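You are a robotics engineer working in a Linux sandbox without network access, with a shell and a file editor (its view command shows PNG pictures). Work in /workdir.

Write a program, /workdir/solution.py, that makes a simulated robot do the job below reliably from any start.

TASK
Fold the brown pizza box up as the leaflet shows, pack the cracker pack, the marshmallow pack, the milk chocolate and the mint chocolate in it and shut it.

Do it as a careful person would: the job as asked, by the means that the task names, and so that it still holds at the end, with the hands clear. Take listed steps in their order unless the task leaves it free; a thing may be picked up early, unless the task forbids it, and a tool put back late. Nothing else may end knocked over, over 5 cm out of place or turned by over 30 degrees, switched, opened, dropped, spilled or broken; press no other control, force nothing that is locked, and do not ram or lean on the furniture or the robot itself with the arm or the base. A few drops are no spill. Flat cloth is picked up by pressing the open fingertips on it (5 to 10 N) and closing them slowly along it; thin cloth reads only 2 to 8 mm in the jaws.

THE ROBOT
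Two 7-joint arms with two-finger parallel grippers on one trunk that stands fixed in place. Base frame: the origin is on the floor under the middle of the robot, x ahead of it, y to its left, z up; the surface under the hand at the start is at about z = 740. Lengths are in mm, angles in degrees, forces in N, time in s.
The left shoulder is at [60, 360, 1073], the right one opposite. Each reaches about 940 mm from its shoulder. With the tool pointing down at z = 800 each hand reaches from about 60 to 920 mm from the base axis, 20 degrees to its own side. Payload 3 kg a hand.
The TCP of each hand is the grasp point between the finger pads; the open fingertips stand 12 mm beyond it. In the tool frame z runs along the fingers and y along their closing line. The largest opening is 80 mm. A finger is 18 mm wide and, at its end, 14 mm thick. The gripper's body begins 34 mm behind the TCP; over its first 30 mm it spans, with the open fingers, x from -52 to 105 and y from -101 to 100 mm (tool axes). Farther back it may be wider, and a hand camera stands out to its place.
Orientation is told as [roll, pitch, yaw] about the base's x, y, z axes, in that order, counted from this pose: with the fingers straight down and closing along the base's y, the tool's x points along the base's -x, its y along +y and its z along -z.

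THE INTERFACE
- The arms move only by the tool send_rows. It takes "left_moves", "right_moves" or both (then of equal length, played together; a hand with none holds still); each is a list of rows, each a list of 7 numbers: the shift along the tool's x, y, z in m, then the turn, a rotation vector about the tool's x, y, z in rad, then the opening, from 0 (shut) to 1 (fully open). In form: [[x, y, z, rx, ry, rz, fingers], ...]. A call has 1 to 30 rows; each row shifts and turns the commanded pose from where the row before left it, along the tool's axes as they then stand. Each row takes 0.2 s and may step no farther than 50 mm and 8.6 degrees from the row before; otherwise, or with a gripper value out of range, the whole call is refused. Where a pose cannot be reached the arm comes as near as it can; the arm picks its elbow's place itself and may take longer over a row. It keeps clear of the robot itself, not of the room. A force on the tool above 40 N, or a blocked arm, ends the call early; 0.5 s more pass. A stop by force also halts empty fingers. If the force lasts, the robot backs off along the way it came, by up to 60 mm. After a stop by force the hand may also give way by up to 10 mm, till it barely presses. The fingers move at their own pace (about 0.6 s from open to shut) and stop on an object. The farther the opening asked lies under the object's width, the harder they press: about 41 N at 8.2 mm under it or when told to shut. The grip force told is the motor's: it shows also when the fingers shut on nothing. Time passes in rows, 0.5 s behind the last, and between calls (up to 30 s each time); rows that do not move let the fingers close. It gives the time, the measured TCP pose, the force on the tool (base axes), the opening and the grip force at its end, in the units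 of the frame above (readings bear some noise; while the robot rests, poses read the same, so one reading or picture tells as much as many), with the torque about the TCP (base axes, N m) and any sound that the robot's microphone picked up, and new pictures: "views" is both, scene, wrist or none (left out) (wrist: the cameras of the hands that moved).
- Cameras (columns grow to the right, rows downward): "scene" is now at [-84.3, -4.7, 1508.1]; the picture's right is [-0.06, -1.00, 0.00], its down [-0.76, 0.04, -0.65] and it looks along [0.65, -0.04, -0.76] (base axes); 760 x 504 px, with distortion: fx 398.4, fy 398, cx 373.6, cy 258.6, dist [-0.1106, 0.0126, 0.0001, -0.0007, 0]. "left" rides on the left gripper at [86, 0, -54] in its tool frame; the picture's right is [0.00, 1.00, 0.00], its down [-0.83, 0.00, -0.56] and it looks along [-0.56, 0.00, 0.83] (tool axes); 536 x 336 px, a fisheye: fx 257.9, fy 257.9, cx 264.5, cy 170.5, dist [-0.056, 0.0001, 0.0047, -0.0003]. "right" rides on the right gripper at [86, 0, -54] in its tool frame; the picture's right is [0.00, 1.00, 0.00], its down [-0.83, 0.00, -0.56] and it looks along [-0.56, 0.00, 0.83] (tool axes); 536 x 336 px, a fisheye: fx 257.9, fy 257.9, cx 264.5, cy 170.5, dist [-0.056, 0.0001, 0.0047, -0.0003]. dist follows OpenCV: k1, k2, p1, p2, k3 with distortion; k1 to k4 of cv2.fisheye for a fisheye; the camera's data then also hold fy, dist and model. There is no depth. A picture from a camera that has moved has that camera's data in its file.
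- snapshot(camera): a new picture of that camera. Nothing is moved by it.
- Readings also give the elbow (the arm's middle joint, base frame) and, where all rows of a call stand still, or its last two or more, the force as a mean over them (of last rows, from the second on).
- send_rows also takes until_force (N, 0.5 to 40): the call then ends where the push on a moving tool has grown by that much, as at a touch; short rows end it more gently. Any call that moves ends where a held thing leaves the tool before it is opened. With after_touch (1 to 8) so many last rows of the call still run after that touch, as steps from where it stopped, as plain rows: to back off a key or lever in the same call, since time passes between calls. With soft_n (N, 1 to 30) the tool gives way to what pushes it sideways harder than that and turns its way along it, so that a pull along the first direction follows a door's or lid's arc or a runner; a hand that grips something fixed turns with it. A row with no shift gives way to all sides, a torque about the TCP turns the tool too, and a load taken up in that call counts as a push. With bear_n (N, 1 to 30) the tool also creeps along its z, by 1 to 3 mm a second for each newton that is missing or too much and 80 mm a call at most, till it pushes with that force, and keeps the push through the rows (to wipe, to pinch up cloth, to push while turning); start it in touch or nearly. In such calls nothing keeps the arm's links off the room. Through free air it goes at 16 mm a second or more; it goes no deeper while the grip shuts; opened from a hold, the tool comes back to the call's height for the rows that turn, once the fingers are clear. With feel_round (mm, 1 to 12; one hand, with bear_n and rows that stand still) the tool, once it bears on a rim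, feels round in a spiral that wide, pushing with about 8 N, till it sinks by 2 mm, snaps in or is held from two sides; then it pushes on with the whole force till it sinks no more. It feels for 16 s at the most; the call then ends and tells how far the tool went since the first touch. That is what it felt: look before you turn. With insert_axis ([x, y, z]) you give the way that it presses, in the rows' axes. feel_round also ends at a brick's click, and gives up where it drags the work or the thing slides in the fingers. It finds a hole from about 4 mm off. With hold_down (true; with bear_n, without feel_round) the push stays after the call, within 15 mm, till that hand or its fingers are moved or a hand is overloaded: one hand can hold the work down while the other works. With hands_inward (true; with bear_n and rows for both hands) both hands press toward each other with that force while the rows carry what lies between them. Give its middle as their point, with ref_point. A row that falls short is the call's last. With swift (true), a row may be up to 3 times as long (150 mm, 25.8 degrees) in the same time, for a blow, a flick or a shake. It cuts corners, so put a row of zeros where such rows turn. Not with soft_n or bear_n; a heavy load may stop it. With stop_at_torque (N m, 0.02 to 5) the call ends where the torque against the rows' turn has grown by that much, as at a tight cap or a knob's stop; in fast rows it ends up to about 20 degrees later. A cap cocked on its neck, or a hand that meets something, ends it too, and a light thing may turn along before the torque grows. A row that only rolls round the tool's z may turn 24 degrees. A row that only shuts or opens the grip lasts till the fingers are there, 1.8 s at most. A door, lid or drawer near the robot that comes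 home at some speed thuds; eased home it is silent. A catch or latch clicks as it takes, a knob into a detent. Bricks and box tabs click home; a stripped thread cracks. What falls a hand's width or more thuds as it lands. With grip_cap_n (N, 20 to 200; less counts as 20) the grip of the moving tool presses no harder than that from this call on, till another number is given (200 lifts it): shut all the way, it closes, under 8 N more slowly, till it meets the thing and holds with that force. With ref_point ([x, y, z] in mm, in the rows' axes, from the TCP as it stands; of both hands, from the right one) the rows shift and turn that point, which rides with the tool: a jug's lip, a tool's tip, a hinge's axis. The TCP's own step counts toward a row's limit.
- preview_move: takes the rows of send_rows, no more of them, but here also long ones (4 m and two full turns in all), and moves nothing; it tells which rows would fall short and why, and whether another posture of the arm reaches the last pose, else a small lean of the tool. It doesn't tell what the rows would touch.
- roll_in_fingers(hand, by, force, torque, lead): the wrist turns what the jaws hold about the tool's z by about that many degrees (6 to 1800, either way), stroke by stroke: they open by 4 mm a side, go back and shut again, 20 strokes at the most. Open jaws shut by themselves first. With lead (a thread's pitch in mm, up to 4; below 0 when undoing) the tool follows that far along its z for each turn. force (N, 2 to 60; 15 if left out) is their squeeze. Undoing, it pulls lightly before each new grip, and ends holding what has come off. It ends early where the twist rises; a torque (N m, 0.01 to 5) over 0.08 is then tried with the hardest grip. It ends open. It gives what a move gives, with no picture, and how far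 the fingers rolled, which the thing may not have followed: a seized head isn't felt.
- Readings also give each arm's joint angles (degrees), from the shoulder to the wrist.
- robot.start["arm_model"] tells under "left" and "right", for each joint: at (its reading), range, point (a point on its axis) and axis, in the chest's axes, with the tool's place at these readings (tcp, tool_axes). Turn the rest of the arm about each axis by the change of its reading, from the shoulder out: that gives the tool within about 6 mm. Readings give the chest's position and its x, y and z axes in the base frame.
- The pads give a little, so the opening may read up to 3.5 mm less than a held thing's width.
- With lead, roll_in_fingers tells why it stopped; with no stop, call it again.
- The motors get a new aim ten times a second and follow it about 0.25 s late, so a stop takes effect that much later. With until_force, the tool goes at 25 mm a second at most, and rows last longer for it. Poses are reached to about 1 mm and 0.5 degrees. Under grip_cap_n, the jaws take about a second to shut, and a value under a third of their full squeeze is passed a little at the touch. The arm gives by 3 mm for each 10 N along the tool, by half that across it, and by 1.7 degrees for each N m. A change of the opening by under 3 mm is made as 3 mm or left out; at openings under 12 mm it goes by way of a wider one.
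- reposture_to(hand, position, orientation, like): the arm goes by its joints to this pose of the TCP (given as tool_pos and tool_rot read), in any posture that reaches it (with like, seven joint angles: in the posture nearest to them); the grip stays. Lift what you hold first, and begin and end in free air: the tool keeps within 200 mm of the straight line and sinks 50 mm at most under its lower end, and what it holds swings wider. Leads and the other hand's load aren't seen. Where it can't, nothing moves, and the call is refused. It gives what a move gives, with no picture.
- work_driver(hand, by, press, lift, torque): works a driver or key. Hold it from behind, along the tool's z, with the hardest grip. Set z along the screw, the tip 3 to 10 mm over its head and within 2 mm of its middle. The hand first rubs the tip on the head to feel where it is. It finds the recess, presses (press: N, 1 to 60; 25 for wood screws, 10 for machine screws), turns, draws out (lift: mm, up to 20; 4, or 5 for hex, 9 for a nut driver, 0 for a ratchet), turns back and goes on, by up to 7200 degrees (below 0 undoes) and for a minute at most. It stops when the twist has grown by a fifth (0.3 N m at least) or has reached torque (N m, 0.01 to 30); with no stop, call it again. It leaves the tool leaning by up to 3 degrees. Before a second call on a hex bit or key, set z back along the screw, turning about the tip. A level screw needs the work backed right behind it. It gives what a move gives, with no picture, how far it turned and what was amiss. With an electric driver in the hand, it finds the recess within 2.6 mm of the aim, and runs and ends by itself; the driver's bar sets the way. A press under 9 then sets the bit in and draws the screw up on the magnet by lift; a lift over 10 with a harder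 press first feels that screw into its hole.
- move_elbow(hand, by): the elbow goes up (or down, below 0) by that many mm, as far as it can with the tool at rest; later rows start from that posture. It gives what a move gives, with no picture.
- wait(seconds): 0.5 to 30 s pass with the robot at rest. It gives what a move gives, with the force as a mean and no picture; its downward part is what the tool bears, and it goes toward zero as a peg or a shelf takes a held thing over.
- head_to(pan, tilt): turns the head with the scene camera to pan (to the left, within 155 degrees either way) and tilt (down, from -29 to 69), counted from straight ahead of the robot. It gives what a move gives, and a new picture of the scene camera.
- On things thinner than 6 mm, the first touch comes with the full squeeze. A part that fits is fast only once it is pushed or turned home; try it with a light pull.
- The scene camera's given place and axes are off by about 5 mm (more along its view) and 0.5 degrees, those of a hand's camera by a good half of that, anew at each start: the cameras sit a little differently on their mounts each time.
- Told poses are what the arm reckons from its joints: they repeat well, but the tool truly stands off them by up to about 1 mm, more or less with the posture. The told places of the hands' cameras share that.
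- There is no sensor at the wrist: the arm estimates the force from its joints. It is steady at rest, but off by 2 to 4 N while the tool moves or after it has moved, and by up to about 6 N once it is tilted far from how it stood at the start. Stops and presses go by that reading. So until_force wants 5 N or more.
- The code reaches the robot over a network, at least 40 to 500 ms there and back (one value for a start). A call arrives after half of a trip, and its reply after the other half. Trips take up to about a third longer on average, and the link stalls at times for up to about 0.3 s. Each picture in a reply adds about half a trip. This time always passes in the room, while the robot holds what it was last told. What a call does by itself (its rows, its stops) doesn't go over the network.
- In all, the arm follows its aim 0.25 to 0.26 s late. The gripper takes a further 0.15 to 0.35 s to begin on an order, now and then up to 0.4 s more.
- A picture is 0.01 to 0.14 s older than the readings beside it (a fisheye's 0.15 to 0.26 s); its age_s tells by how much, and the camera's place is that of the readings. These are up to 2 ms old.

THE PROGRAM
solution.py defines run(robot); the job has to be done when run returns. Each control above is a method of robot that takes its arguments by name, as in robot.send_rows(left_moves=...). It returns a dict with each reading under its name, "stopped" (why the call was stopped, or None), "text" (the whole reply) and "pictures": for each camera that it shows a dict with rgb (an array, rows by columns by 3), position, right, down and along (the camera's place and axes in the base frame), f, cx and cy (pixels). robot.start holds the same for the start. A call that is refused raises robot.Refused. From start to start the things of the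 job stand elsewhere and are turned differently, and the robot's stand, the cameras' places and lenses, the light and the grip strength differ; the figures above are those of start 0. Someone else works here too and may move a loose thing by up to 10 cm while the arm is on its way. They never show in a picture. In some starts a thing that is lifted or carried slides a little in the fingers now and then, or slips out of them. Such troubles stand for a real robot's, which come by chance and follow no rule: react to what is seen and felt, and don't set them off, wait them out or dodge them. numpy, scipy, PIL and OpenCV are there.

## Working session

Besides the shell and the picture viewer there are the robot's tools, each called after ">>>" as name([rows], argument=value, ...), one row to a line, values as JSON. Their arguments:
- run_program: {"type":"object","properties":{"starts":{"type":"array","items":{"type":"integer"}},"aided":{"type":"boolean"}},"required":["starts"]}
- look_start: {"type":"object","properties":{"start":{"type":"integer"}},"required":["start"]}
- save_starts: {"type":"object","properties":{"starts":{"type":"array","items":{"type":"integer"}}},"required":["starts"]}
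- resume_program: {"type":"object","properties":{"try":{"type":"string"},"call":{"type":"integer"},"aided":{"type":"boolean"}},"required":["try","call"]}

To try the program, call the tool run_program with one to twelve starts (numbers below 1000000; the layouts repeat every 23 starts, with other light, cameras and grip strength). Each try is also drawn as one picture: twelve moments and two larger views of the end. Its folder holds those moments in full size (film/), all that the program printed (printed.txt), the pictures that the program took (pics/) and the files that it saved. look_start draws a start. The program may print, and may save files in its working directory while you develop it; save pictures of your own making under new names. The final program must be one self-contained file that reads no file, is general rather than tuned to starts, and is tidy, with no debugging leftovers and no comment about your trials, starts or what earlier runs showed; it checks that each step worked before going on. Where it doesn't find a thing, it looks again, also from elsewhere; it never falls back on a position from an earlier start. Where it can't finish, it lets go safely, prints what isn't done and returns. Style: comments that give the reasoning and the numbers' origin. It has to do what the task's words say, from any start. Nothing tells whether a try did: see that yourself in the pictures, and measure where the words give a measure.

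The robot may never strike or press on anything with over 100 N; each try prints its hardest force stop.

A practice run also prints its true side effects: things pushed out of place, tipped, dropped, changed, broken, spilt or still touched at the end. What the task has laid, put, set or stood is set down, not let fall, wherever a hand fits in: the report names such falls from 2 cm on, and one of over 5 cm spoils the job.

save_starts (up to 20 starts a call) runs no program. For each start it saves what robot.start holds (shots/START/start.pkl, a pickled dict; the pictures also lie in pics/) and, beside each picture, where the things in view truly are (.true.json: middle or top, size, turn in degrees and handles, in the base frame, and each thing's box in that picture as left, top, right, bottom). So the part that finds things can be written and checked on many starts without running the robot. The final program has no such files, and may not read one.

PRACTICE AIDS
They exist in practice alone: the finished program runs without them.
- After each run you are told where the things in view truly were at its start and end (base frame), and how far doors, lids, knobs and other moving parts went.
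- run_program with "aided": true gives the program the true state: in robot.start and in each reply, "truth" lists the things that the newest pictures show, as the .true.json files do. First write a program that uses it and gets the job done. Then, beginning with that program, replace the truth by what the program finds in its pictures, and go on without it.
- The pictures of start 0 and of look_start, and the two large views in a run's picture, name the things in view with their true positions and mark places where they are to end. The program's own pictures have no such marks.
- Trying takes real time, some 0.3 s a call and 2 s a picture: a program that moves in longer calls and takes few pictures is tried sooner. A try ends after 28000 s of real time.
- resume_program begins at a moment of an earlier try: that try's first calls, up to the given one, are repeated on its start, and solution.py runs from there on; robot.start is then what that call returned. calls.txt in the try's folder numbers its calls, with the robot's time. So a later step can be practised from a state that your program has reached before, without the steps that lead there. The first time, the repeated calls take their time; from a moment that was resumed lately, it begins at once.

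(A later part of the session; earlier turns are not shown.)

```bash
cd /workdir && sed -n 1,420p dev/p4.py
```

```text
# ---------------------------------------------------------------------------------------------------
# The job
# ---------------------------------------------------------------------------------------------------
# Where each pack goes, in this order: x, y, the direction of its length and the height of its underside.  The floor
# has no room for all four and the fingers, so the chocolates lie on the big packs, 43 mm high under a lid at 46.
# Then its bounds, which keep it clear of the wings (x = 73), the flap (y = -72), the ears and the other packs.
Place = namedtuple('Place', 'x y yaw level half_width front back')
PLACES = {'cracker pack': Place(0, 45, 0, 3, 70, 13.5, 78), 'marshmallow pack': Place(0, -26, 90, 3, 38, -69, 18),
          'milk chocolate': Place(0, 45, 0, 25, 70, 13.5, 78), 'mint chocolate': Place(0, -26, 90, 27, 70, -69, 78)}
OVER_WALLS = 64                     # the walls are 50 mm high, and a pack may sag in the jaws
SHUT = {'back': 87, 'lid': 93, 'flap': 86}
SPRUNG = {'back': 50, 'lid': 50, 'flap': 55}        # a lid whose flap has not caught
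ASIDE = {hand: Pose(vec(470, -400 * k, TABLE_Z + 300), DOWN, 80) for hand, k in SIDE.items()}


class Job:
    def __init__(self, robot):
        self.robot, self.arms = robot, Arms(robot)
        self.mounts = {camera: np.zeros(6) for camera in ('scene', *HANDS)}
        self.card = {}              # the card's colour in each camera
        self.box = self.table = self.places = None
        self.folds = {}             # the angle of each crease that is not flat
        self.packs = {}             # the frame under each pack
        self.packed = set()
        self.views = []

    def insist(self, act, has_worked, goes=3):
        """Repeats a step till it is seen to have worked.  Each go starts from what the last look showed."""
        for _ in range(goes):
            try:
                act()
            except Trouble as trouble:
                print(f'Letting go, since {trouble}.')
                self.let_go()
            if has_worked():
                return
        raise Trouble(f'it did not work in {goes} goes')

    # ---- Moving ----

    def go(self, hand, *poses, **options):
        """One hand through poses in the box frame."""
        self.arms.move({hand: [self.box.pose(pose) for pose in poses]}, **options)

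    def go_together(self, hands, at, *points, **options):
        """The hands through the poses at(hand, *point) in the box frame."""
        self.arms.move({hand: [self.box.pose(at(hand, *point)) for point in points] for hand in hands}, **options)

    def rise(self, hands, height):
        lifts = {hand: TABLE_Z + height - self.arms.aim[hand].p[2] for hand in hands}
        self.arms.move({hand: [raised(self.arms.aim[hand], up)] for hand, up in lifts.items() if up > 1})

    def fly(self, hand, pose, elbow_out=True):
        """To a high pose in the base frame, well above all that lies on the table."""
        self.rise([hand], 160)
        if not self.arms.reposture(hand, pose, elbow_out):
            # A long turn of the wrist may be refused; by way of the hand's place at the side it is two short ones.
            self.rise([hand], 260)
            self.arms.reposture(hand, ASIDE[hand], False)
            if not self.arms.reposture(hand, pose, elbow_out):
                self.arms.move({hand: [pose]})

    def stand_aside(self, *hands):
        """Out of the other hand's way and of the scene camera's view."""
        for hand in hands:
            if np.linalg.norm(self.arms.aim[hand].p - ASIDE[hand].p) > 5:
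                self.fly(hand, ASIDE[hand], elbow_out=False)

    def let_go(self):
        """Sets down a pack, opens both hands wide, since folded card springs after them, and draws them out."""
        hand, self.arms.carrying = self.arms.carrying, None
        if hand:
            self.arms.lower(hand, raised(self.arms.aim[hand], TABLE_Z + 18 - self.arms.aim[hand].p[2]), 10)
        opened = {hand: self.arms.aim[hand]._replace(opening=80) for hand in HANDS}
        self.arms.move({hand: [pose] for hand, pose in opened.items()}, rows=3, grip_cap_n=200)
        self.arms.move({hand: [drawn_back(pose, 50 * (pose.p[2] < TABLE_Z + 200))] for hand, pose in opened.items()}, 10)

    def feel_table(self, poses):
        """How much higher to aim poses whose fingertips touch the table by reckoning, so that they truly do.  The
        reckoning is off by up to 1.7 mm and a stretched arm stays 2 mm above its aim: too much for card of 3 mm."""
        def heights():
            return {hand: self.arms.measured(hand).p[2] - self.box.pose(pose).p[2] for hand, pose in poses.items()}

        self.go_together(poses, lambda hand, up: raised(poses[hand], up), (4.5,), step=20)
        lag = {hand: height - 4.5 for hand, height in heights().items()}
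        self.go_together(poses, lambda hand, up: raised(poses[hand], up - lag[hand]), (-0.5,), step=0.7)
        if max(heights().values()) > 2.5:
            raise Trouble('a finger came down on the card')
        return {hand: height - lag[hand] for hand, height in heights().items()}

    def check_pinch(self, hands, thickness=3):
        if any(abs(self.arms.opening(hand) - thickness) > 1 + thickness / 4 for hand in hands):
            raise Trouble('the jaws do not hold the card')

    def clamp(self, pose, thickness=9.5):
        """The left hand takes a wall; the finished front wall has three layers."""
        self.go('left', drawn_back(pose, 90), drawn_back(pose, 60))
        self.go('left', pose, step=15)
        self.go('left', pose._replace(opening=0), rows=2)
        self.check_pinch(['left'], thickness)

    def drag(self, pose, goal):
        self.arms.move({'left': [frame.pose(pose._replace(opening=0)) for frame in between_frames(self.box, goal, 10)[1:]]})
        self.box = goal

    def keep_place(self, place, anyway=False):
        """Brings the box back if it has got far from the place where the arms reach it."""
        if anyway or apart(self.box, place, 100) > 35:
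            if self.angle('left side') > 70:
                pose = hand_at((-FLOOR_X, 0, 20), -Z, -Y, 34)
                self.clamp(pose, 3)
                self.drag(pose, place)
                self.go('left', pose, rows=2)
            elif max(map(self.angle, PANELS)) < 10:
                self.carry(place)
            self.look()

    # ---- Seeing ----

    def view(self, camera):
        return View(camera, self.robot.snapshot(camera=camera)['pictures'][camera], self.mounts[camera])

    def find_blank(self):
        """Finds the flat blank with the scene camera, turning the head if need be."""
        self.stand_aside(*HANDS)
        for pan, tilt in ((-5, 50), (-25, 55), (15, 45)):
            self.robot.head_to(pan=pan, tilt=tilt)
            scene = self.view('scene')
            frame = search_box([scene], Frame(550, -50, TABLE_Z, -90), {}, 300, range(-120, 121, 3))
            frame, _, counts = fit_box([scene], frame, {}, reach=12)
            if share_met(counts) > 0.4:
                return scene, frame
        raise Trouble('the blank is nowhere to be seen')

    def calibrate(self, frame):
        """The cameras sit up to 11 mm off their told places.  Two views from each hand, turned 120 degrees against
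        each other, tell these errors apart from the blank's place."""
        x, y, _ = frame.out((0, 40, 0))
        views = []
        for ahead, yaw in ((-80, 30), (60, 150)):
            poses = {hand: Pose(vec(min(x, 560) + ahead, y - 170 * k, TABLE_Z + 190), turn(Z, k * yaw) @ DOWN, 80)
                     for hand, k in SIDE.items()}
            if views:
                self.arms.move({hand: [pose] for hand, pose in poses.items()})
            else:
                for hand, pose in poses.items():
                    self.fly(hand, pose)
            self.arms.wait(0.5)
            views += [self.view(hand) for hand in HANDS]
        frame = search_box(views, frame, {}, 120, range(-30, 31, 2))
        mounts = {hand: np.zeros(6) for hand in HANDS}
        for reach in (12, 7):
            frame, _, counts = fit_box(views, frame, {}, mounts=mounts, reach=reach)
        self.mounts.update(mounts)
        return views, frame, share_met(counts)

    def survey(self):
        """Calibrates the cameras on the blank and finds the table's corner and the packs."""
        for _ in range(3):
            self.mounts = {camera: np.zeros(6) for camera in self.mounts}
            scene, rough = self.find_blank()
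            views, self.box, share = self.calibrate(rough)
            if share < 0.5 or apart(rough, self.box) > 40:      # hidden, or moved between the pictures
                continue
            self.mounts['scene'][:3] = (self.box.origin - rough.origin) @ scene.told_axes
            scene.remount(self.mounts['scene'])
            self.box, _, _ = fit_box(views + [scene], self.box, {}, mounts=self.mounts)
            self.card = {view.name: card_colour(view, self.box) for view in views + [scene]}
            self.table = next(filter(None, (find_table(view, self.box) for view in [scene] + views)), None)
            if self.table:
                self.places = plan_places(self.table)
                self.find_packs(PACKS, scene)
                return
        raise Trouble('the blank or the table was not made out')

    def find_packs(self, names, scene=None):
        """Seeks the packs all over the table: with the scene camera, then from above with the left hand's."""
        missing = list(names)
        for spot in (None, (520, 150), (700, 250), (680, -30)):
            if spot:
                self.fly('left', Pose(vec(*spot, TABLE_Z + 240), turn(Z, -30) @ DOWN, 80), elbow_out=False)
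                view = self.view('left')
            elif scene:
                view = scene
            else:
                self.stand_aside(*HANDS)
                view = self.view('scene')
            for name in list(missing):
                found = find_pack(view, self.card[view.name], name, Frame(680, 50, TABLE_Z, 0), 420, 2)
                if found:
                    self.packs[name] = Frame(*found.origin[:2], top_at(found.origin, self.supports()), found.yaw)
                    missing.remove(name)
            if not missing:
                return
            self.stand_aside('right')
        raise Trouble('not found: ' + ', '.join(missing))

    def see_packs(self, hand):
        """Brings up to date the loose packs near the hand's camera.  Gives the names of those that it sees.
        One picture does not tell a pack's height, so it is taken to lie on whatever is under it."""
        view, supports, seen = self.view(hand), self.supports(), []
        levels = sorted({TABLE_Z} | {frame.origin[2] + size[2] for frame, size in supports})
        for name in self.packs.keys() - self.packed:
            last = self.packs[name]
            for level in levels:
                found = find_pack(view, self.card[hand], name, Frame(*last.origin[:2], level, last.yaw), 170)
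                if found and np.linalg.norm((found.origin - view.eye)[:2]) < 220 and top_at(found.origin, supports) == level:
                    self.packs[name] = Frame(*found.origin, last.yaw + wrap(found.yaw - last.yaw, 180))
                    seen.append(name)
                    break
        return seen

    def look(self, hands=HANDS, others=()):
        """Takes the hands to their lookouts and finds the box anew."""
        self.stand_aside(*set(HANDS) - set(hands))
        self.rise(hands, 120)
        goals = {hand: self.box.pose(lookout(hand)) for hand in hands}
        # A hand that is out of reach of its lookout looks from as near to it as it gets.
        for hand, goal in goals.items():
            while reach_of(hand, goals[hand])[0] > STRETCH - 20:
                goals[hand] = goal._replace(p=goals[hand].p + 10 * unit((SHOULDER[hand] - goal.p) * (1, 1, 0)))
        self.arms.move({hand: [goal._replace(R=self.arms.aim[hand].R)] for hand, goal in goals.items()})
        for hand, goal in goals.items():
            self.fly(hand, goal)
        self.views = [self.view(hand) for hand in hands]
        self.locate(others)

    def locate(self, others):
        """Fits the box to the views, with its creases as reckoned or, where that fits better, as in one of the others.
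        The right model meets over half of the marks, a wrong one about a fifth."""
        def share(fit):
            return share_met(fit[2])

        states = [{**self.folds, **state} for state in ({}, *others)]
        fits = [fit_box(self.views, self.box, folds) for folds in states]
        if max(map(share, fits)) < 0.4:
            fits += [fit_box(self.views, search_box(self.views, self.box, folds, 120, range(-45, 46, 2)), folds)
                     for folds in states]
        if max(map(share, fits)) < 0.25:
            raise Trouble('the box is not to be seen')
        self.box, self.folds, _ = max(fits, key=share)

    def angle(self, name):
        return self.folds.get(name, 0)

    def measure(self, name, unclear=None):
        """A crease's angle in the last views.  Where they do not show it, it is taken as unclear, or as reckoned."""
        angle, quality = measure_fold(self.views, self.box, self.folds, name, range(0, 112, 3))
        if quality > 0.25:
            self.box, self.folds, _ = fit_box(self.views, self.box, {**self.folds, name: angle}, [name], reach=3)
        elif unclear is not None:
            self.folds[name] = unclear
        return self.angle(name)

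    # ---- Taking packs ----

    def supports(self):
        """What a pack may lie on besides the table: the floor and the lid of the folded box, and what is packed."""
        card = [block(self.box, FLOOR_X, -FLOOR_Y, FLAP_Y, 2 * HALF)] if self.folds else []
        return card + [(self.packs[name], PACKS[name]) for name in self.packed]

    def blocks_beside(self, name):
        return [(frame, PACKS[other]) for other, frame in self.packs.items() if other != name]

    def blocks_now(self, name):
        if not self.folds:
            return self.blocks_beside(name)
        inside = top_at(self.packs[name].origin, self.supports()) > TABLE_Z
        return self.blocks_beside(name) + (walls_around if inside else standing_box)(self.box)

    def blocks_later(self, name):
        """What will be in the hand's way when the packs go in."""
        return self.blocks_beside(name) + standing_box(self.box if self.folds else self.places[2])

    def grasp_for(self, name):
        return best_grasp(name, self.packs[name], self.blocks_now(name))

    def lies_handy(self, name):
        grasp = best_grasp(name, self.packs[name], self.blocks_later(name))[1]
        return grasp and grasp.plain

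    def spot_for(self, name, grasp, keep_off):
        return free_spot(name, self.packs[name], grasp, self.table, keep_off, self.blocks_now(name), self.blocks_later(name))

    def held_frame(self, grasp):
        """The frame under a pack that is in this grasp."""
        aim = self.arms.aim[grasp.hand]
        axes = aim.R @ grasp.pose.R.T
        return Frame(*aim.p - axes @ grasp.pose.p, math.degrees(math.atan2(axes[1, 0], axes[0, 0])))

    def pick(self, name):
        """Looks at the pack from above its grasp, takes it and checks the jaws.  Gives the grasp."""
        sought = False
        for _ in range(8):
            grasp, before = self.grasp_for(name)[1], self.packs[name]
            if not grasp:
                raise Trouble('there is no way to take the ' + name)
            hand, above = grasp.hand, raised(before.pose(grasp.pose), 85)
            self.stand_aside(*set(HANDS) - {hand})
            if apart(self.held_frame(grasp), before, 100) > 100 or abs(self.arms.aim[hand].p[2] - above.p[2]) > 10:
                self.fly(hand, raised(above, 70), elbow_out=False)
            self.arms.move({hand: [above]}, 20)
            if name not in self.see_packs(hand) and not sought:
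                self.find_packs([name])             # glare may hide it from here; then this place is good enough
                sought = True
            elif apart(before, self.packs[name], 40) < 8:       # else the grasp is chosen anew
                sought = False
                pose = self.packs[name].pose(grasp.pose)
                self.arms.move({hand: [raised(pose, 32)]}, 15)
                if self.arms.lower(hand, pose, 12):
                    self.arms.move({hand: [pose._replace(opening=0)]}, grip_cap_n=20)
                    # The pads give by up to 3.5 mm.  Jaws that stay 6 mm wider have met a corner.
                    if grasp.width - 5 < self.arms.opening(hand) < max(pose.opening - 12, grasp.width + 6):
                        self.arms.carrying = hand
                        return grasp._replace(twist=self.arms.reply[hand + '_joint angles'][6])
                    self.arms.move({hand: [pose]}, rows=2)
        raise Trouble(f'the {name} could not be taken')

    def lay_aside(self, name, grasp, keep_off):
        """Lays the pack where it is out of the way and easy to take, lifting it no more than its way needs."""
        start = self.packs[name] = self.held_frame(grasp)
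        goal, others = self.spot_for(name, grasp, keep_off)[1], self.blocks_now(name)
        way, held = between_frames(start, goal, 25), grasp.pose._replace(opening=0)
        low = np.concatenate([frame.out(np.vstack([footprint(name), hand_points(grasp.pose)])) for frame in way[1:-1] or way])
        up = next((up for up in (6, 31) if clearance(low + up * Z, others).min() > 3), OVER_WALLS)
        self.arms.move({grasp.hand: [raised(start.pose(held), up)]}, 8)
        self.arms.move({grasp.hand: [raised(frame.pose(held), up) for frame in way[1:]]})
        self.arms.move({grasp.hand: [raised(goal.pose(held), 6)]}, 10)
        self.arms.lower(grasp.hand, raised(goal.pose(held), 0.3), 10)

    def lay_in(self, name, grasp):
        """Brings the pack down to its place in the box.  Says whether it got there, or sat up on an edge."""
        place, held = PLACES[name], grasp.pose._replace(opening=0)
        # A pack is the same either way round; the hand goes in with its camera to the left or the front.
        goal = self.box.moved(place.x, place.y, place.yaw).pose(held._replace(R=DOWN))
        self.arms.move({'left': [self.arms.aim['left']._replace(p=vec(*self.arms.aim['left'].p[:2], goal.p[2] + OVER_WALLS))]}, 12)
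        self.arms.move({'left': [raised(goal, OVER_WALLS)]}, 25)
        self.arms.lower('left', raised(goal, place.level), 10)
        return self.arms.aim['left'].p[2] - goal.p[2] < place.level + 9

    def move_pack(self, name, keep_off, into_box=False):
        """Takes a pack, lays it in the box or, where that cannot be done, aside, and sees where it has come to lie."""
        grasp = self.pick(name)
        try:
            if not (into_box and grasp.plain and self.lay_in(name, grasp)):
                self.lay_aside(name, grasp, keep_off)
        except Slip:
            print(f'The {name} slipped out.')
        hand, self.packs[name], self.arms.carrying = grasp.hand, self.held_frame(grasp), None
        opened = self.arms.aim[hand]._replace(opening=min(80, max(grasp.width, self.arms.opening(hand)) + 7))
        self.arms.move({hand: [opened]}, rows=3)
        self.arms.move({hand: [raised(opened, 45)]}, 12)
        self.arms.move({hand: [raised(opened, 85)._replace(opening=80)]}, grip_cap_n=200)
        if name not in self.see_packs(hand):
            self.find_packs([name])

    # ---- Setting out ----

    def work_room(self):
        """All that the blank and the fingers will sweep over from now on."""
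        walls, flap, shut = self.places
        y = edge_grips(self.box)[1]
        blocks = [block(walls, 153, SIDE_Y - 16, SIDE_Y + 16, 50), block(walls, 141, WING_Y - 16, WING_Y + 16, 50)]
        for frame in between_frames(self.box, walls, 18):
            blocks += [block(frame, *part, 50) for part in (
                (127, -140, 140), (80, -187, FLAP_Y + RIM), (115, LID_Y, FLAP_Y), (153, y - 16, y + 16))]
        return blocks + [block(frame, 85, -90, FLAP_Y + RIM + 25, 50)
                         for frame in between_frames(walls, flap, 25) + between_frames(flap, shut, 25)]

    def clear_packs(self):
        """Moves each pack that is in the way of the folding or cannot be taken plainly, the easiest first."""
        room = self.work_room()
        for _ in range(12):
            to_move = {}
            for name, frame in self.packs.items():
                if not self.lies_handy(name) or clearance(frame.out(footprint(name)), room).min() < 7:
                    cost, grasp = self.grasp_for(name)
                    to_move[name] = cost + (self.spot_for(name, grasp, room)[0] if grasp else 0)
            if not to_move:
                return
            name = min(to_move, key=to_move.get)
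            if to_move[name] == math.inf:       # hemmed in: its nearest neighbour has to go first
                name = min(set(self.packs) - {name}, key=lambda other: apart(self.packs[other], self.packs[name], 0))
            self.move_pack(name, room)
        raise Trouble('no room was found for the packs')

    def carry(self, goal):
        """Holds the flat blank between two fingertips on its side edges and brings it to the goal."""
        grips, _ = edge_grips(self.box)

        def at(hand, out, up):
            return raised(grips[hand]._replace(p=grips[hand].p + SIDE[hand] * out * X), up + level[hand])

        level = dict.fromkeys(HANDS, 0)
        self.go_together(HANDS, at, (6.5, 60))
        level = self.feel_table({hand: at(hand, 6.5, 0) for hand in HANDS})
        self.go_together(HANDS, at, (6.5, 0.7), step=2)
        # 2.5 mm into each edge gives about 7 N: enough to lift it, a third of what buckles the sides.
        self.go_together(HANDS, at, (-2.5, 0.7), step=1.5)
        self.go_together(HANDS, at, (-2.5, 5.7), step=2)
        self.arms.move({hand: [frame.pose(at(hand, -2.5, 5.7)) for frame in between_frames(self.box, goal, 16)[1:]]
                        for hand in HANDS})
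        self.box = goal
        self.go_together(HANDS, at, (-2.5, 1), step=2)
        self.go_together(HANDS, at, (6.5, 1), step=3)

    def set_out(self):
        """Clears the packs away and lays the blank square in front of the robot, its front end over the edge."""
        def act():
            self.clear_packs()
            planned = self.box
            self.look()
            if apart(self.box, planned) < 15:       # else other packs may now be in its way
                self.carry(self.places[0])

        def has_worked():
            self.look()
            return apart(self.box, self.places[0], 100) < 9
```

```bash
cd /workdir && sed -n 420,830p dev/p4.py
```

```text
            return apart(self.box, self.places[0], 100) < 9

        self.insist(act, has_worked, 5)

    # ---- Folding ----

    def buckle(self, rims, hands):
        """No finger gets under a rim that lies flat.  So fingertips push on the free edges till the creases buckle,
        and follow the edges up to 55 degrees.  From there the rims spring back to 27."""
        both = len(hands) == 2

        def go(*points, **options):
            self.go_together(hands, rims.finger, *points, **options)

        def push():
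            return np.mean([self.arms.force(hand) @ self.box.axes @ rims.outward[hand] for hand in hands])

        def squeeze(x, z, wanted):
            # Two arms yield 1 mm each to at most 3.5 N; one arm against the other's hold 1 mm to 1.8 N.
            for _ in range(5):
                force = push() - idle
                if force > wanted - 2:
                    return x, force
                x -= (wanted - force) / (3.5 if both else 1.8)
                if x < rims.edge - (15 if both else 26):
                    break
                go((x, z), step=0.8)
            if push() - idle < wanted - 7:
                raise Trouble('the fingers missed the edge')
            return x, push() - idle

        def on_arc(angle, share=1):
            """Aims so far past the edge that the arms' give (3.3 N a mm upward) leaves a push along the rim, which
            keeps the finger from slipping, and one across it, which bends the crease."""
            along = share * np.interp(angle, (first, 30), (force, 17))
            across = share * np.interp(angle, (first, 20), (force * sin(first), 4.5))
            return (rims.hinge + rims.width * cos(angle) - (along * cos(angle) + across * sin(angle)) / stiffness,
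                    0.6 + rims.width * sin(angle) - (along * sin(angle) - across * cos(angle)) / 3.3)

        go((rims.edge + 3.5, 0.5), step=1.5)
        idle = push()
        x, _ = squeeze(rims.edge + 0.5, 0.5, 9)
        go((x, 8), step=1.5)                        # this lifts the edges, which gives the push a lever
        x, force = squeeze(x, 8, 24)                # the creases give at about 19 N
        first = math.degrees(math.asin(7.4 / rims.width))
        stiffness = force / (rims.hinge + rims.width * cos(first) - x)
        go(*map(on_arc, [*np.arange(first + 2, 35, 2), *np.arange(36, 56, 2.5)]))
        # The pads grip the edges, so they leave by the way they came, lest they drag the rims down.
        go(*[on_arc(angle, (angle - 32) / 22) for angle in (50, 46, 42, 38, 35, 32)])
        go((rims.hinge + (rims.width + 8) * cos(32), (rims.width + 8) * sin(32)), step=3)
        go((rims.edge + 6, 22), step=6)

    def push_over(self, rims, hand, start):
        def go(*points, **options):
            self.go_together([hand], rims.finger, *points, **options)

        go(*map(rims.behind, [*np.arange(start, rims.peak - 1, 4), rims.peak]))
        self.arms.wait(rims.hold)                   # a crease takes more set while it is held
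        go(*map(rims.behind, np.arange(rims.peak - 2, 88 if rims.pair else 40, -8)))
        if rims.pair:
            go((rims.foot[0], *rims.behind(90)[1:]), rims.foot, step=5)
        self.folds[rims.names[hand]] = SET * rims.peak

    def raise_rims(self, rims):
        """Folds up those of the rims that do not stand yet.  Pushed over together, the light blank would slide toward
        the weaker crease.  So one finger stands still as a stop: against a low rim, or at the foot of a finished one."""
        def near(hand, more, out=0):
            x, z, lean = rims.behind(angles[hand] + more)
            return rims.finger(hand, max(x, out), z, lean)

        angles = {hand: self.angle(name) for hand, name in rims.names.items()}
        to_do = sorted((hand for hand in angles if angles[hand] < rims.enough), key=lambda hand: -angles[hand])
        rims.level = dict.fromkeys(angles, 0)
        self.go_together(angles, rims.finger, (rims.edge + 4.5, 60))
        rims.level = self.feel_table({hand: rims.finger(hand, rims.edge + 4.5, 0) for hand in angles})
        for hand in angles.keys() - to_do:
            self.go_together([hand], rims.finger, (rims.edge, 8, 0), rims.foot, step=5)
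        if angles[to_do[0]] < 10:
            self.buckle(rims, to_do)
            angles.update(dict.fromkeys(to_do, 27))
        self.go_together(to_do, near, (-5, rims.edge + 6), (-5,), step=5)
        self.go_together(to_do, near, (3,), step=2)
        for hand in to_do:
            if angles[hand] >= 10:
                self.push_over(rims, hand, angles[hand] + 7)
        self.go_together(angles, rims.finger, (rims.edge + 4.5, 12, 0), step=6)
        self.go_together(angles, rims.finger, (rims.edge + 4.5, 90, 0))

    def rims_stand(self, rims):
        # The lookouts see a rim at about 60 degrees edge on, and then cannot make it out.
        self.look()
        return min([self.measure(name, unclear=60) for name in rims.names.values()]) >= rims.enough

    def fold_pair(self, part, *figures):
        def act():
            self.keep_place(self.places[0])
            self.raise_rims(rims)

        rims = Rims({hand: f'{hand} {part}' for hand in HANDS}, *figures)
        self.insist(act, lambda: self.rims_stand(rims), 4)

    def fold_sides(self):
        # At 142 degrees the ears meet the flat front and back walls.  The front wall later draws the sides upright.
        self.fold_pair('side', SIDE_Y * Y, FLOOR_X, WALL, 146, 10, 70)

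    def fold_wings(self):
        # They have to rest near the upright to go inside the sides by themselves.
        self.fold_pair('wing', WING_Y * Y, LID_X, RIM, 160, 3, 80)

    def turn_ears(self, ears):
        """Pinches two ears across from each other and turns them in; each hand holds the box for the other."""
        def at(hand, angle, opening, z=31):
            way = vec(-SIDE[hand] * sin(angle), ends[hand] * cos(angle), 0)
            return hand_at(vec(SIDE[hand] * FLOOR_X, ends[hand] * 81, z) + 42 * way, -Z, -way, opening)

        def as_found(hand, *rest):
            return at(hand, found[hand], *rest)

        def clear(hand, x, y):
            return hand_at((SIDE[hand] * x, ends[hand] * y, 90), -Z, SIDE[hand] * X, 34)

        ends = {hand: PANELS[name][3][1] for hand, name in ears.items()}        # -1 in front, 1 at the back
        found = {hand: min(self.angle(name), 90) for hand, name in ears.items()}
        self.keep_place(self.places[0])
        self.go_together(HANDS, clear, (135, 75))
        self.go_together(HANDS, as_found, (34, 80))
        self.go_together(HANDS, as_found, (34,), step=12)
        self.go_together(HANDS, as_found, (0,), rows=2)
        self.check_pinch(HANDS)
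        for hand in HANDS:
            self.go(hand, *[at(hand, angle, 0) for angle in np.linspace(found[hand], 148, 20)])
            self.check_pinch([hand])
            self.folds[ears[hand]] = 86
        self.arms.wait(3)
        self.go_together(HANDS, at, *[(angle, 0) for angle in range(140, 99, -8)])
        self.go_together(HANDS, at, (100, 26), rows=2)
        self.go_together(HANDS, at, (100, 26, 85))
        self.go_together(HANDS, clear, (125, 75))

    def fold_ears(self):
        def has_worked():
            self.look()
            return min([self.measure(name) for name in ears.values()]) > 70

        for left, right in (('front', 'back'), ('back', 'front')):
            ears = {'left': f'left {left} ear', 'right': f'right {right} ear'}
            self.insist(lambda: self.turn_ears(ears), has_worked)

    def hold_down(self):
        """The right hand presses on the lid with about 20 N, leaning out of the left hand's way."""
        def at(z):
            return hand_at((0, 215, z + FINGER_X * sin(35)), -Z * cos(35) - X * sin(35), X, 80)
        self.go('right', at(90), at(12))
        self.go('right', at(-4), step=4)

    def lift_front(self):
        """From beyond the table's edge, the left hand pushes on the free end of the front wall's strip and swings
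        it up about the crease at the floor."""
        def at(y, z, lean=0):
            return corner_at(vec(0, y, z), -Y, lean)

        def on_arc(angle, push):
            return at(-FLOOR_Y - 98 * cos(angle) + push, 99 * sin(angle) - 5, -np.clip(0.55 * (angle - 55), 0, 25))

        self.go('left', at(TIP_Y - 10, 90), at(TIP_Y - 10, 20))
        self.go('left', at(TIP_Y - 10, -8), step=8)
        self.go('left', at(TIP_Y + 4, -8), step=2)
        self.go('left', at(TIP_Y + 7, 18), step=3)
        self.go('left', *[on_arc(angle, 5 if angle < 62 else 7) for angle in range(18, 100, 3)])
        self.arms.wait(3)
        self.go('left', *[on_arc(angle, -2) for angle in range(95, 44, -6)], at(-170, 110))
        self.folds['front'] = 55

    def crease_top(self):
        """Pinches the inner wall and bends the strip at the first of its two close creases.  Left to itself the
        second one takes all the bend, and the tabs then miss their slots.  A push along the wall keeps it straight."""
        def at(front, top, inner, push=0, opening=0, along=22):
            ways = [vec(0, -cos(angle), sin(angle)) for angle in np.cumsum((front, top, inner))]
            return hand_at(vec(0, -FLOOR_Y, HALF) + vec(WALL - push, 7, along) @ ways, -ways[2], -X, opening)

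        def through(*keys):
            self.go('left', *[at(*point) for a, b in zip(keys, keys[1:]) for point in np.linspace(a, b, 6)[1:]])

        found = self.angle('front'), 2, 1, 0
        self.go('left', at(*found, 60, 75))
        self.go('left', at(*found, 60), step=12)
        self.go('left', at(*found), rows=2)
        self.check_pinch(['left'])
        through(found, (82, 6, 4, 2), (82, 14, 8, 5), (80, 32, 8, 5), (62, 55, 8, 4), (40, 88, 4, 3))
        self.folds.update(front=66, top=58)
        self.arms.wait(3)
        through((40, 88, 4, 3), (48, 54, 0, 0))
        self.go('left', at(48, 54, 0, 0, 30), rows=2)
        self.go('left', at(48, 42, 0, 0, 30, 65), step=15)

    def roll_in(self):
        """The open left hand rolls the inner wall over the ears with its inner finger, while its outer finger backs
        the front wall; then the jaws shut on both."""
        def at(y, z, opening, lean=0):              # y and z are the outer pad's
            across = Y * cos(lean) - Z * sin(lean)
            return hand_at(vec(0, y, z) + opening / 2 * across, np.cross(across, X), -X, opening)

        def through(*points):
            for point in points:
                self.go('left', at(*point), step=3, rows=4)

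        if self.angle('inner') < 30:
            # The inner wall has to press the ears down, and so draw the sides upright, before the front wall
            # is upright: else that gets between the sides and blocks them.
            self.go('left', at(-189, 125, 40), at(-189, 80, 40), at(-130, 80, 40))
            through((-118, 74, 40), (-110.5, 57.5, 38, -8), (-103, 41, 36, -15), (-89, 39, 38, -15), (-89, 41, 45, -5))
        else:                                       # it has been in before, and now hangs over the ears like a hook
            self.go('left', at(-170, 100, 42, -40), at(-150, 28, 42, -40))
            through((-104, 36, 42, -40), (-88, 41, 42, -40), (-88, 42, 44, -20), (-90, 43, 46))
        through((-89, 34, 45))
        self.rise(['right'], 110)                   # from here on the jaws hold the wall against themselves
        # Leaning inward, the inner pad lifts the tabs over the floor.
        through((-88, 27, 40), (-88, 18, 32), (-90, 20, 33, 8), (-90, 12, 33, 8), (-89, 11.5, 23, 8), (-89, 11, 17, 8),
                (-88, 11, 11, 8), (-82, 11, 0, 8))
        # Sliding down as the grip eases, it drags them into the mouths of their slots.
        through((-81, 11, 0), (-81, 5, 0), (-86, 3, 10), (-88, 7, 15), (-93, 10, 21))
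        self.folds.update({'front': 90, 'top': 86, 'inner': 94, 'left side': 89, 'right side': 89,
                           'left front ear': 90, 'right front ear': 90})
        self.go('left', at(-120, 12, 75), rows=2)
        self.go('left', at(-105, 100, 80))

    def press_tabs(self):
        """Presses the wall's top down with about 25 N, in the middle and if need be over each tab, till both have
        clicked into their slots."""
        for x in (0, -43, 43):
            if self.arms.clicks < 2:
                pose = hand_at((x, -80.5, 0), -Z, -X)
                self.go('left', raised(pose, 100), raised(pose, 56))
                self.go('left', raised(pose, 42), step=2)
                self.go('left', raised(pose, 100))

    def end_overhangs(self):
        """Whether the fingers can get down at the strip's end while its crease lies on the table."""
        end = self.box.out([(x, TIP_Y + 7, 0) for x in (-FINGER_Y, FINGER_Y)])
        return on_table(self.table, end).max() < -6 and on_table(self.table, self.box.out(-FLOOR_Y * Y)) > 8

    def fold_front(self):
        def act():
            self.keep_place(self.places[0], anyway=self.angle('front') < 30 and not self.end_overhangs())
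            self.hold_down()
            if self.angle('front') < 30:
                self.lift_front()
            if self.angle('top') < 30:
                self.crease_top()
            self.roll_in()
            self.press_tabs()

        def has_worked():
            # The tabs' clicks tell more surely than the pictures whether the wall is locked or has sprung out again.
            if self.angle('inner') > 80 and not self.arms.clicks:
                self.folds.update(front=55, top=52, inner=62)
            self.look()
            if not self.arms.clicks:
                self.measure('front')
            return self.arms.clicks >= 2

        self.insist(act, has_worked, 4)

    def fold_flap(self):
        """The flap gets only half a crease: the lid has no catch but the flap's spring against the front wall.
        The left hand holds the box against the push, and draws it to where the right hand reaches."""
        def act():
            self.go('right', corner_at(vec(60, 230, 200), X))
            self.clamp(pose)
            if self.angle('flap') < flap.enough:
                self.drag(pose, self.places[1])
                self.go('right', corner_at(vec(0, 300, 130), Y, -6, -1))
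                self.raise_rims(flap)
                self.go('right', corner_at(vec(100, 220, 180), Y, -6, -1))
            self.drag(pose, self.places[2])
            self.go('left', pose, rows=2)

        flap, pose = Rims({'right': 'flap'}, 0 * Y, FLAP_Y, RIM, 94, 2, 36), front_clamp()
        self.insist(act, lambda: self.rims_stand(flap))

    # ---- Packing ----

    def lies_packed(self, name):
        self.look(['left'])
        place = PLACES[name]
        x, y, z = self.box.into(self.packs[name].out(footprint(name))).T
        return abs(x).max() < place.half_width and place.front < y.min() and y.max() < place.back and z.max() < place.level + 3

    def pack(self):
        for name in PLACES:
            self.insist(lambda: self.move_pack(name, standing_box(self.box), True), lambda: self.lies_packed(name), 8)
            self.packed.add(name)

    # ---- Shutting ----

    def raise_back(self):
        """Pinches the flap and pulls the lid up by it, so that the back wall's crease bends and not the lid's."""
        def pinch(back, flap, opening=0, along=18):
            slope = back + flap
            return hand_at(on_flap(back, 0, flap, along), -vec(0, cos(slope), sin(slope)), X, opening)

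        def above(y, z, opening):
            return hand_at((0, y, z), -Z, X, opening)

        def through(*keys):
            self.go('right', *[pinch(*point) for a, b in zip(keys, keys[1:]) for point in np.linspace(a, b, 12)[1:]])

        self.go('right', above(FLAP_Y + 13, 80, 34))
        self.go('right', above(FLAP_Y + 13, 16, 34), step=15)
        self.go('right', above(FLAP_Y, 20, 34), step=4)
        self.go('right', above(FLAP_Y, 20, 0))
        self.check_pinch(['right'])
        through((0, 90), (35, 52), (92, 47))
        self.check_pinch(['right'])
        self.folds.update(back=35, lid=5)
        self.arms.wait(2)
        through((92, 47), (34, 52))
        self.go('right', pinch(34, 52, 80), rows=2)
        self.go('right', pinch(34, 52, 80, -5), step=8)

    def lower_lid(self):
        """The right hand's rear finger pushes the lid over, while the left hand holds the light box by a corner."""
        def behind(back, lid, along):
            if back + lid >= 90:
                return rear_finger_at(on_lid(back, lid, along, -HALF))
            return rear_finger_at(on_lid(back, lid, LID + HALF, -HALF) - np.interp(back + lid, (45, 75), (5, 13.5)) * Z)

        def press(z, out=0):
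            across = -X * cos(51) - Z * sin(51)
            return hand_at(vec(-73.5 - out, -87, z) - FINGER_X * across, X * sin(51) - Z * cos(51), across)

        def through(*keys):
            self.go('right', *[behind(*point) for a, b in zip(keys, keys[1:]) for point in np.linspace(a, b, 12)])

        self.go('left', press(70), press(58))
        self.go('left', press(45), step=3)
        if self.angle('lid') < 25:
            keys = (33, 0, 147), (80, 8, 147), (90, 17, 146)
        else:                                       # it has been over before
            keys = (self.angle('back'), self.angle('lid') - 5, 147), (75, 40, 146)
        if self.arms.aim['right'].p[2] > TABLE_Z + 200:
            self.go('right', raised(behind(*keys[0]), 90))
            self.go('right', behind(*keys[0]), step=12)
        through(*keys, (91, 47, 148))
        self.folds.update(SPRUNG)
        self.go('left', press(60), press(70, 50))
        self.go('right', *[behind(*point) for point in np.linspace((91, 47, 148), (90, 58, 145), 5)[1:]])

    def tuck_flap(self):
        """The right hand straddles the lid's end: its rear finger presses the lid down while its front finger bends
        the flap inside the front wall.  The left hand stands behind the back wall against that push."""
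        def straddle(gape, flap, along=28, more=0):
            front = on_flap(86, 94 - gape, flap, along, -HALF)
            rear = min((on_lid(86, 94 - gape, d, -HALF) for d in range(50, 150)),
                       key=lambda point: abs(np.linalg.norm(point - front) - 80))
            _, y, z = rear - front
            return rear_finger_at(rear + more * Y, math.degrees(math.atan2(z, y)))

        def on_top(gape, along=100):
            return rear_finger_at(on_lid(86, 94 - gape, along, -HALF))

        self.go('left', backstop(-170, 110, 110), backstop(-60, 110, 90), backstop(-25, 100, 32))
        self.go('left', backstop(-25, 87.5, 32), step=4)
        self.go('right', straddle(30, 44), step=6)
        keys = (30, 44, 28, 0), (21, 80, 28, 3), (18, 98, 28, 5), (13, 98, 28, 5), (9.5, 92, 22, 4)
        self.go('right', *[straddle(*point) for a, b in zip(keys, keys[1:]) for point in np.linspace(a, b, 8)[1:]])
        self.go('right', on_top(9.5), step=4)
        self.go('right', on_top(-2), step=2)
        self.arms.move({'right': [self.box.pose(on_top(30))], 'left': [self.box.pose(backstop(-25, 110, 40))]}, 6)
        self.arms.move({'right': [self.box.pose(on_top(60, 140))], 'left': [self.box.pose(backstop(-120, 120, 100))]})

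    def shut(self):
        def act():
            self.keep_place(self.places[2])
            if self.angle('back') < 20:
                pose = front_clamp(-35, 35, 45)
                self.clamp(pose)
                self.raise_back()
                self.go('left', pose, rows=2)
                self.go('left', drawn_back(pose, 50))
            if self.angle('back') + self.angle('lid') < 150:
                self.lower_lid()
            self.tuck_flap()
            self.folds.update(SHUT)

        def has_worked():
            self.look(others=[SPRUNG])
            return self.angle('back') + self.measure('lid') > 176

        self.look()
        self.insist(act, has_worked)


def run(robot):
    job = Job(robot)
    steps = [('finding the things', job.survey), ('setting out the blank', job.set_out),
             ('folding the sides', job.fold_sides), ('folding the ears', job.fold_ears),
             ('folding the front wall', job.fold_front), ('folding the wings', job.fold_wings),
             ('folding the flap', job.fold_flap), ('packing', job.pack), ('shutting the lid', job.shut)]
    try:
        while steps:
            steps[0][1]()
            del steps[0]
        print('The box is folded, packed and shut.')
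    except Exception as trouble:                    # whatever went wrong, the hands have to let go
        print(f'Stopped at {steps[0][0]}: {trouble}.  Not done: {", ".join(name for name, _ in steps)}.')
    try:
        job.let_go()
        job.stand_aside(*HANDS)
    except (Trouble, robot.Refused) as trouble:
        print(f'The hands could not be drawn back: {trouble}.')
```

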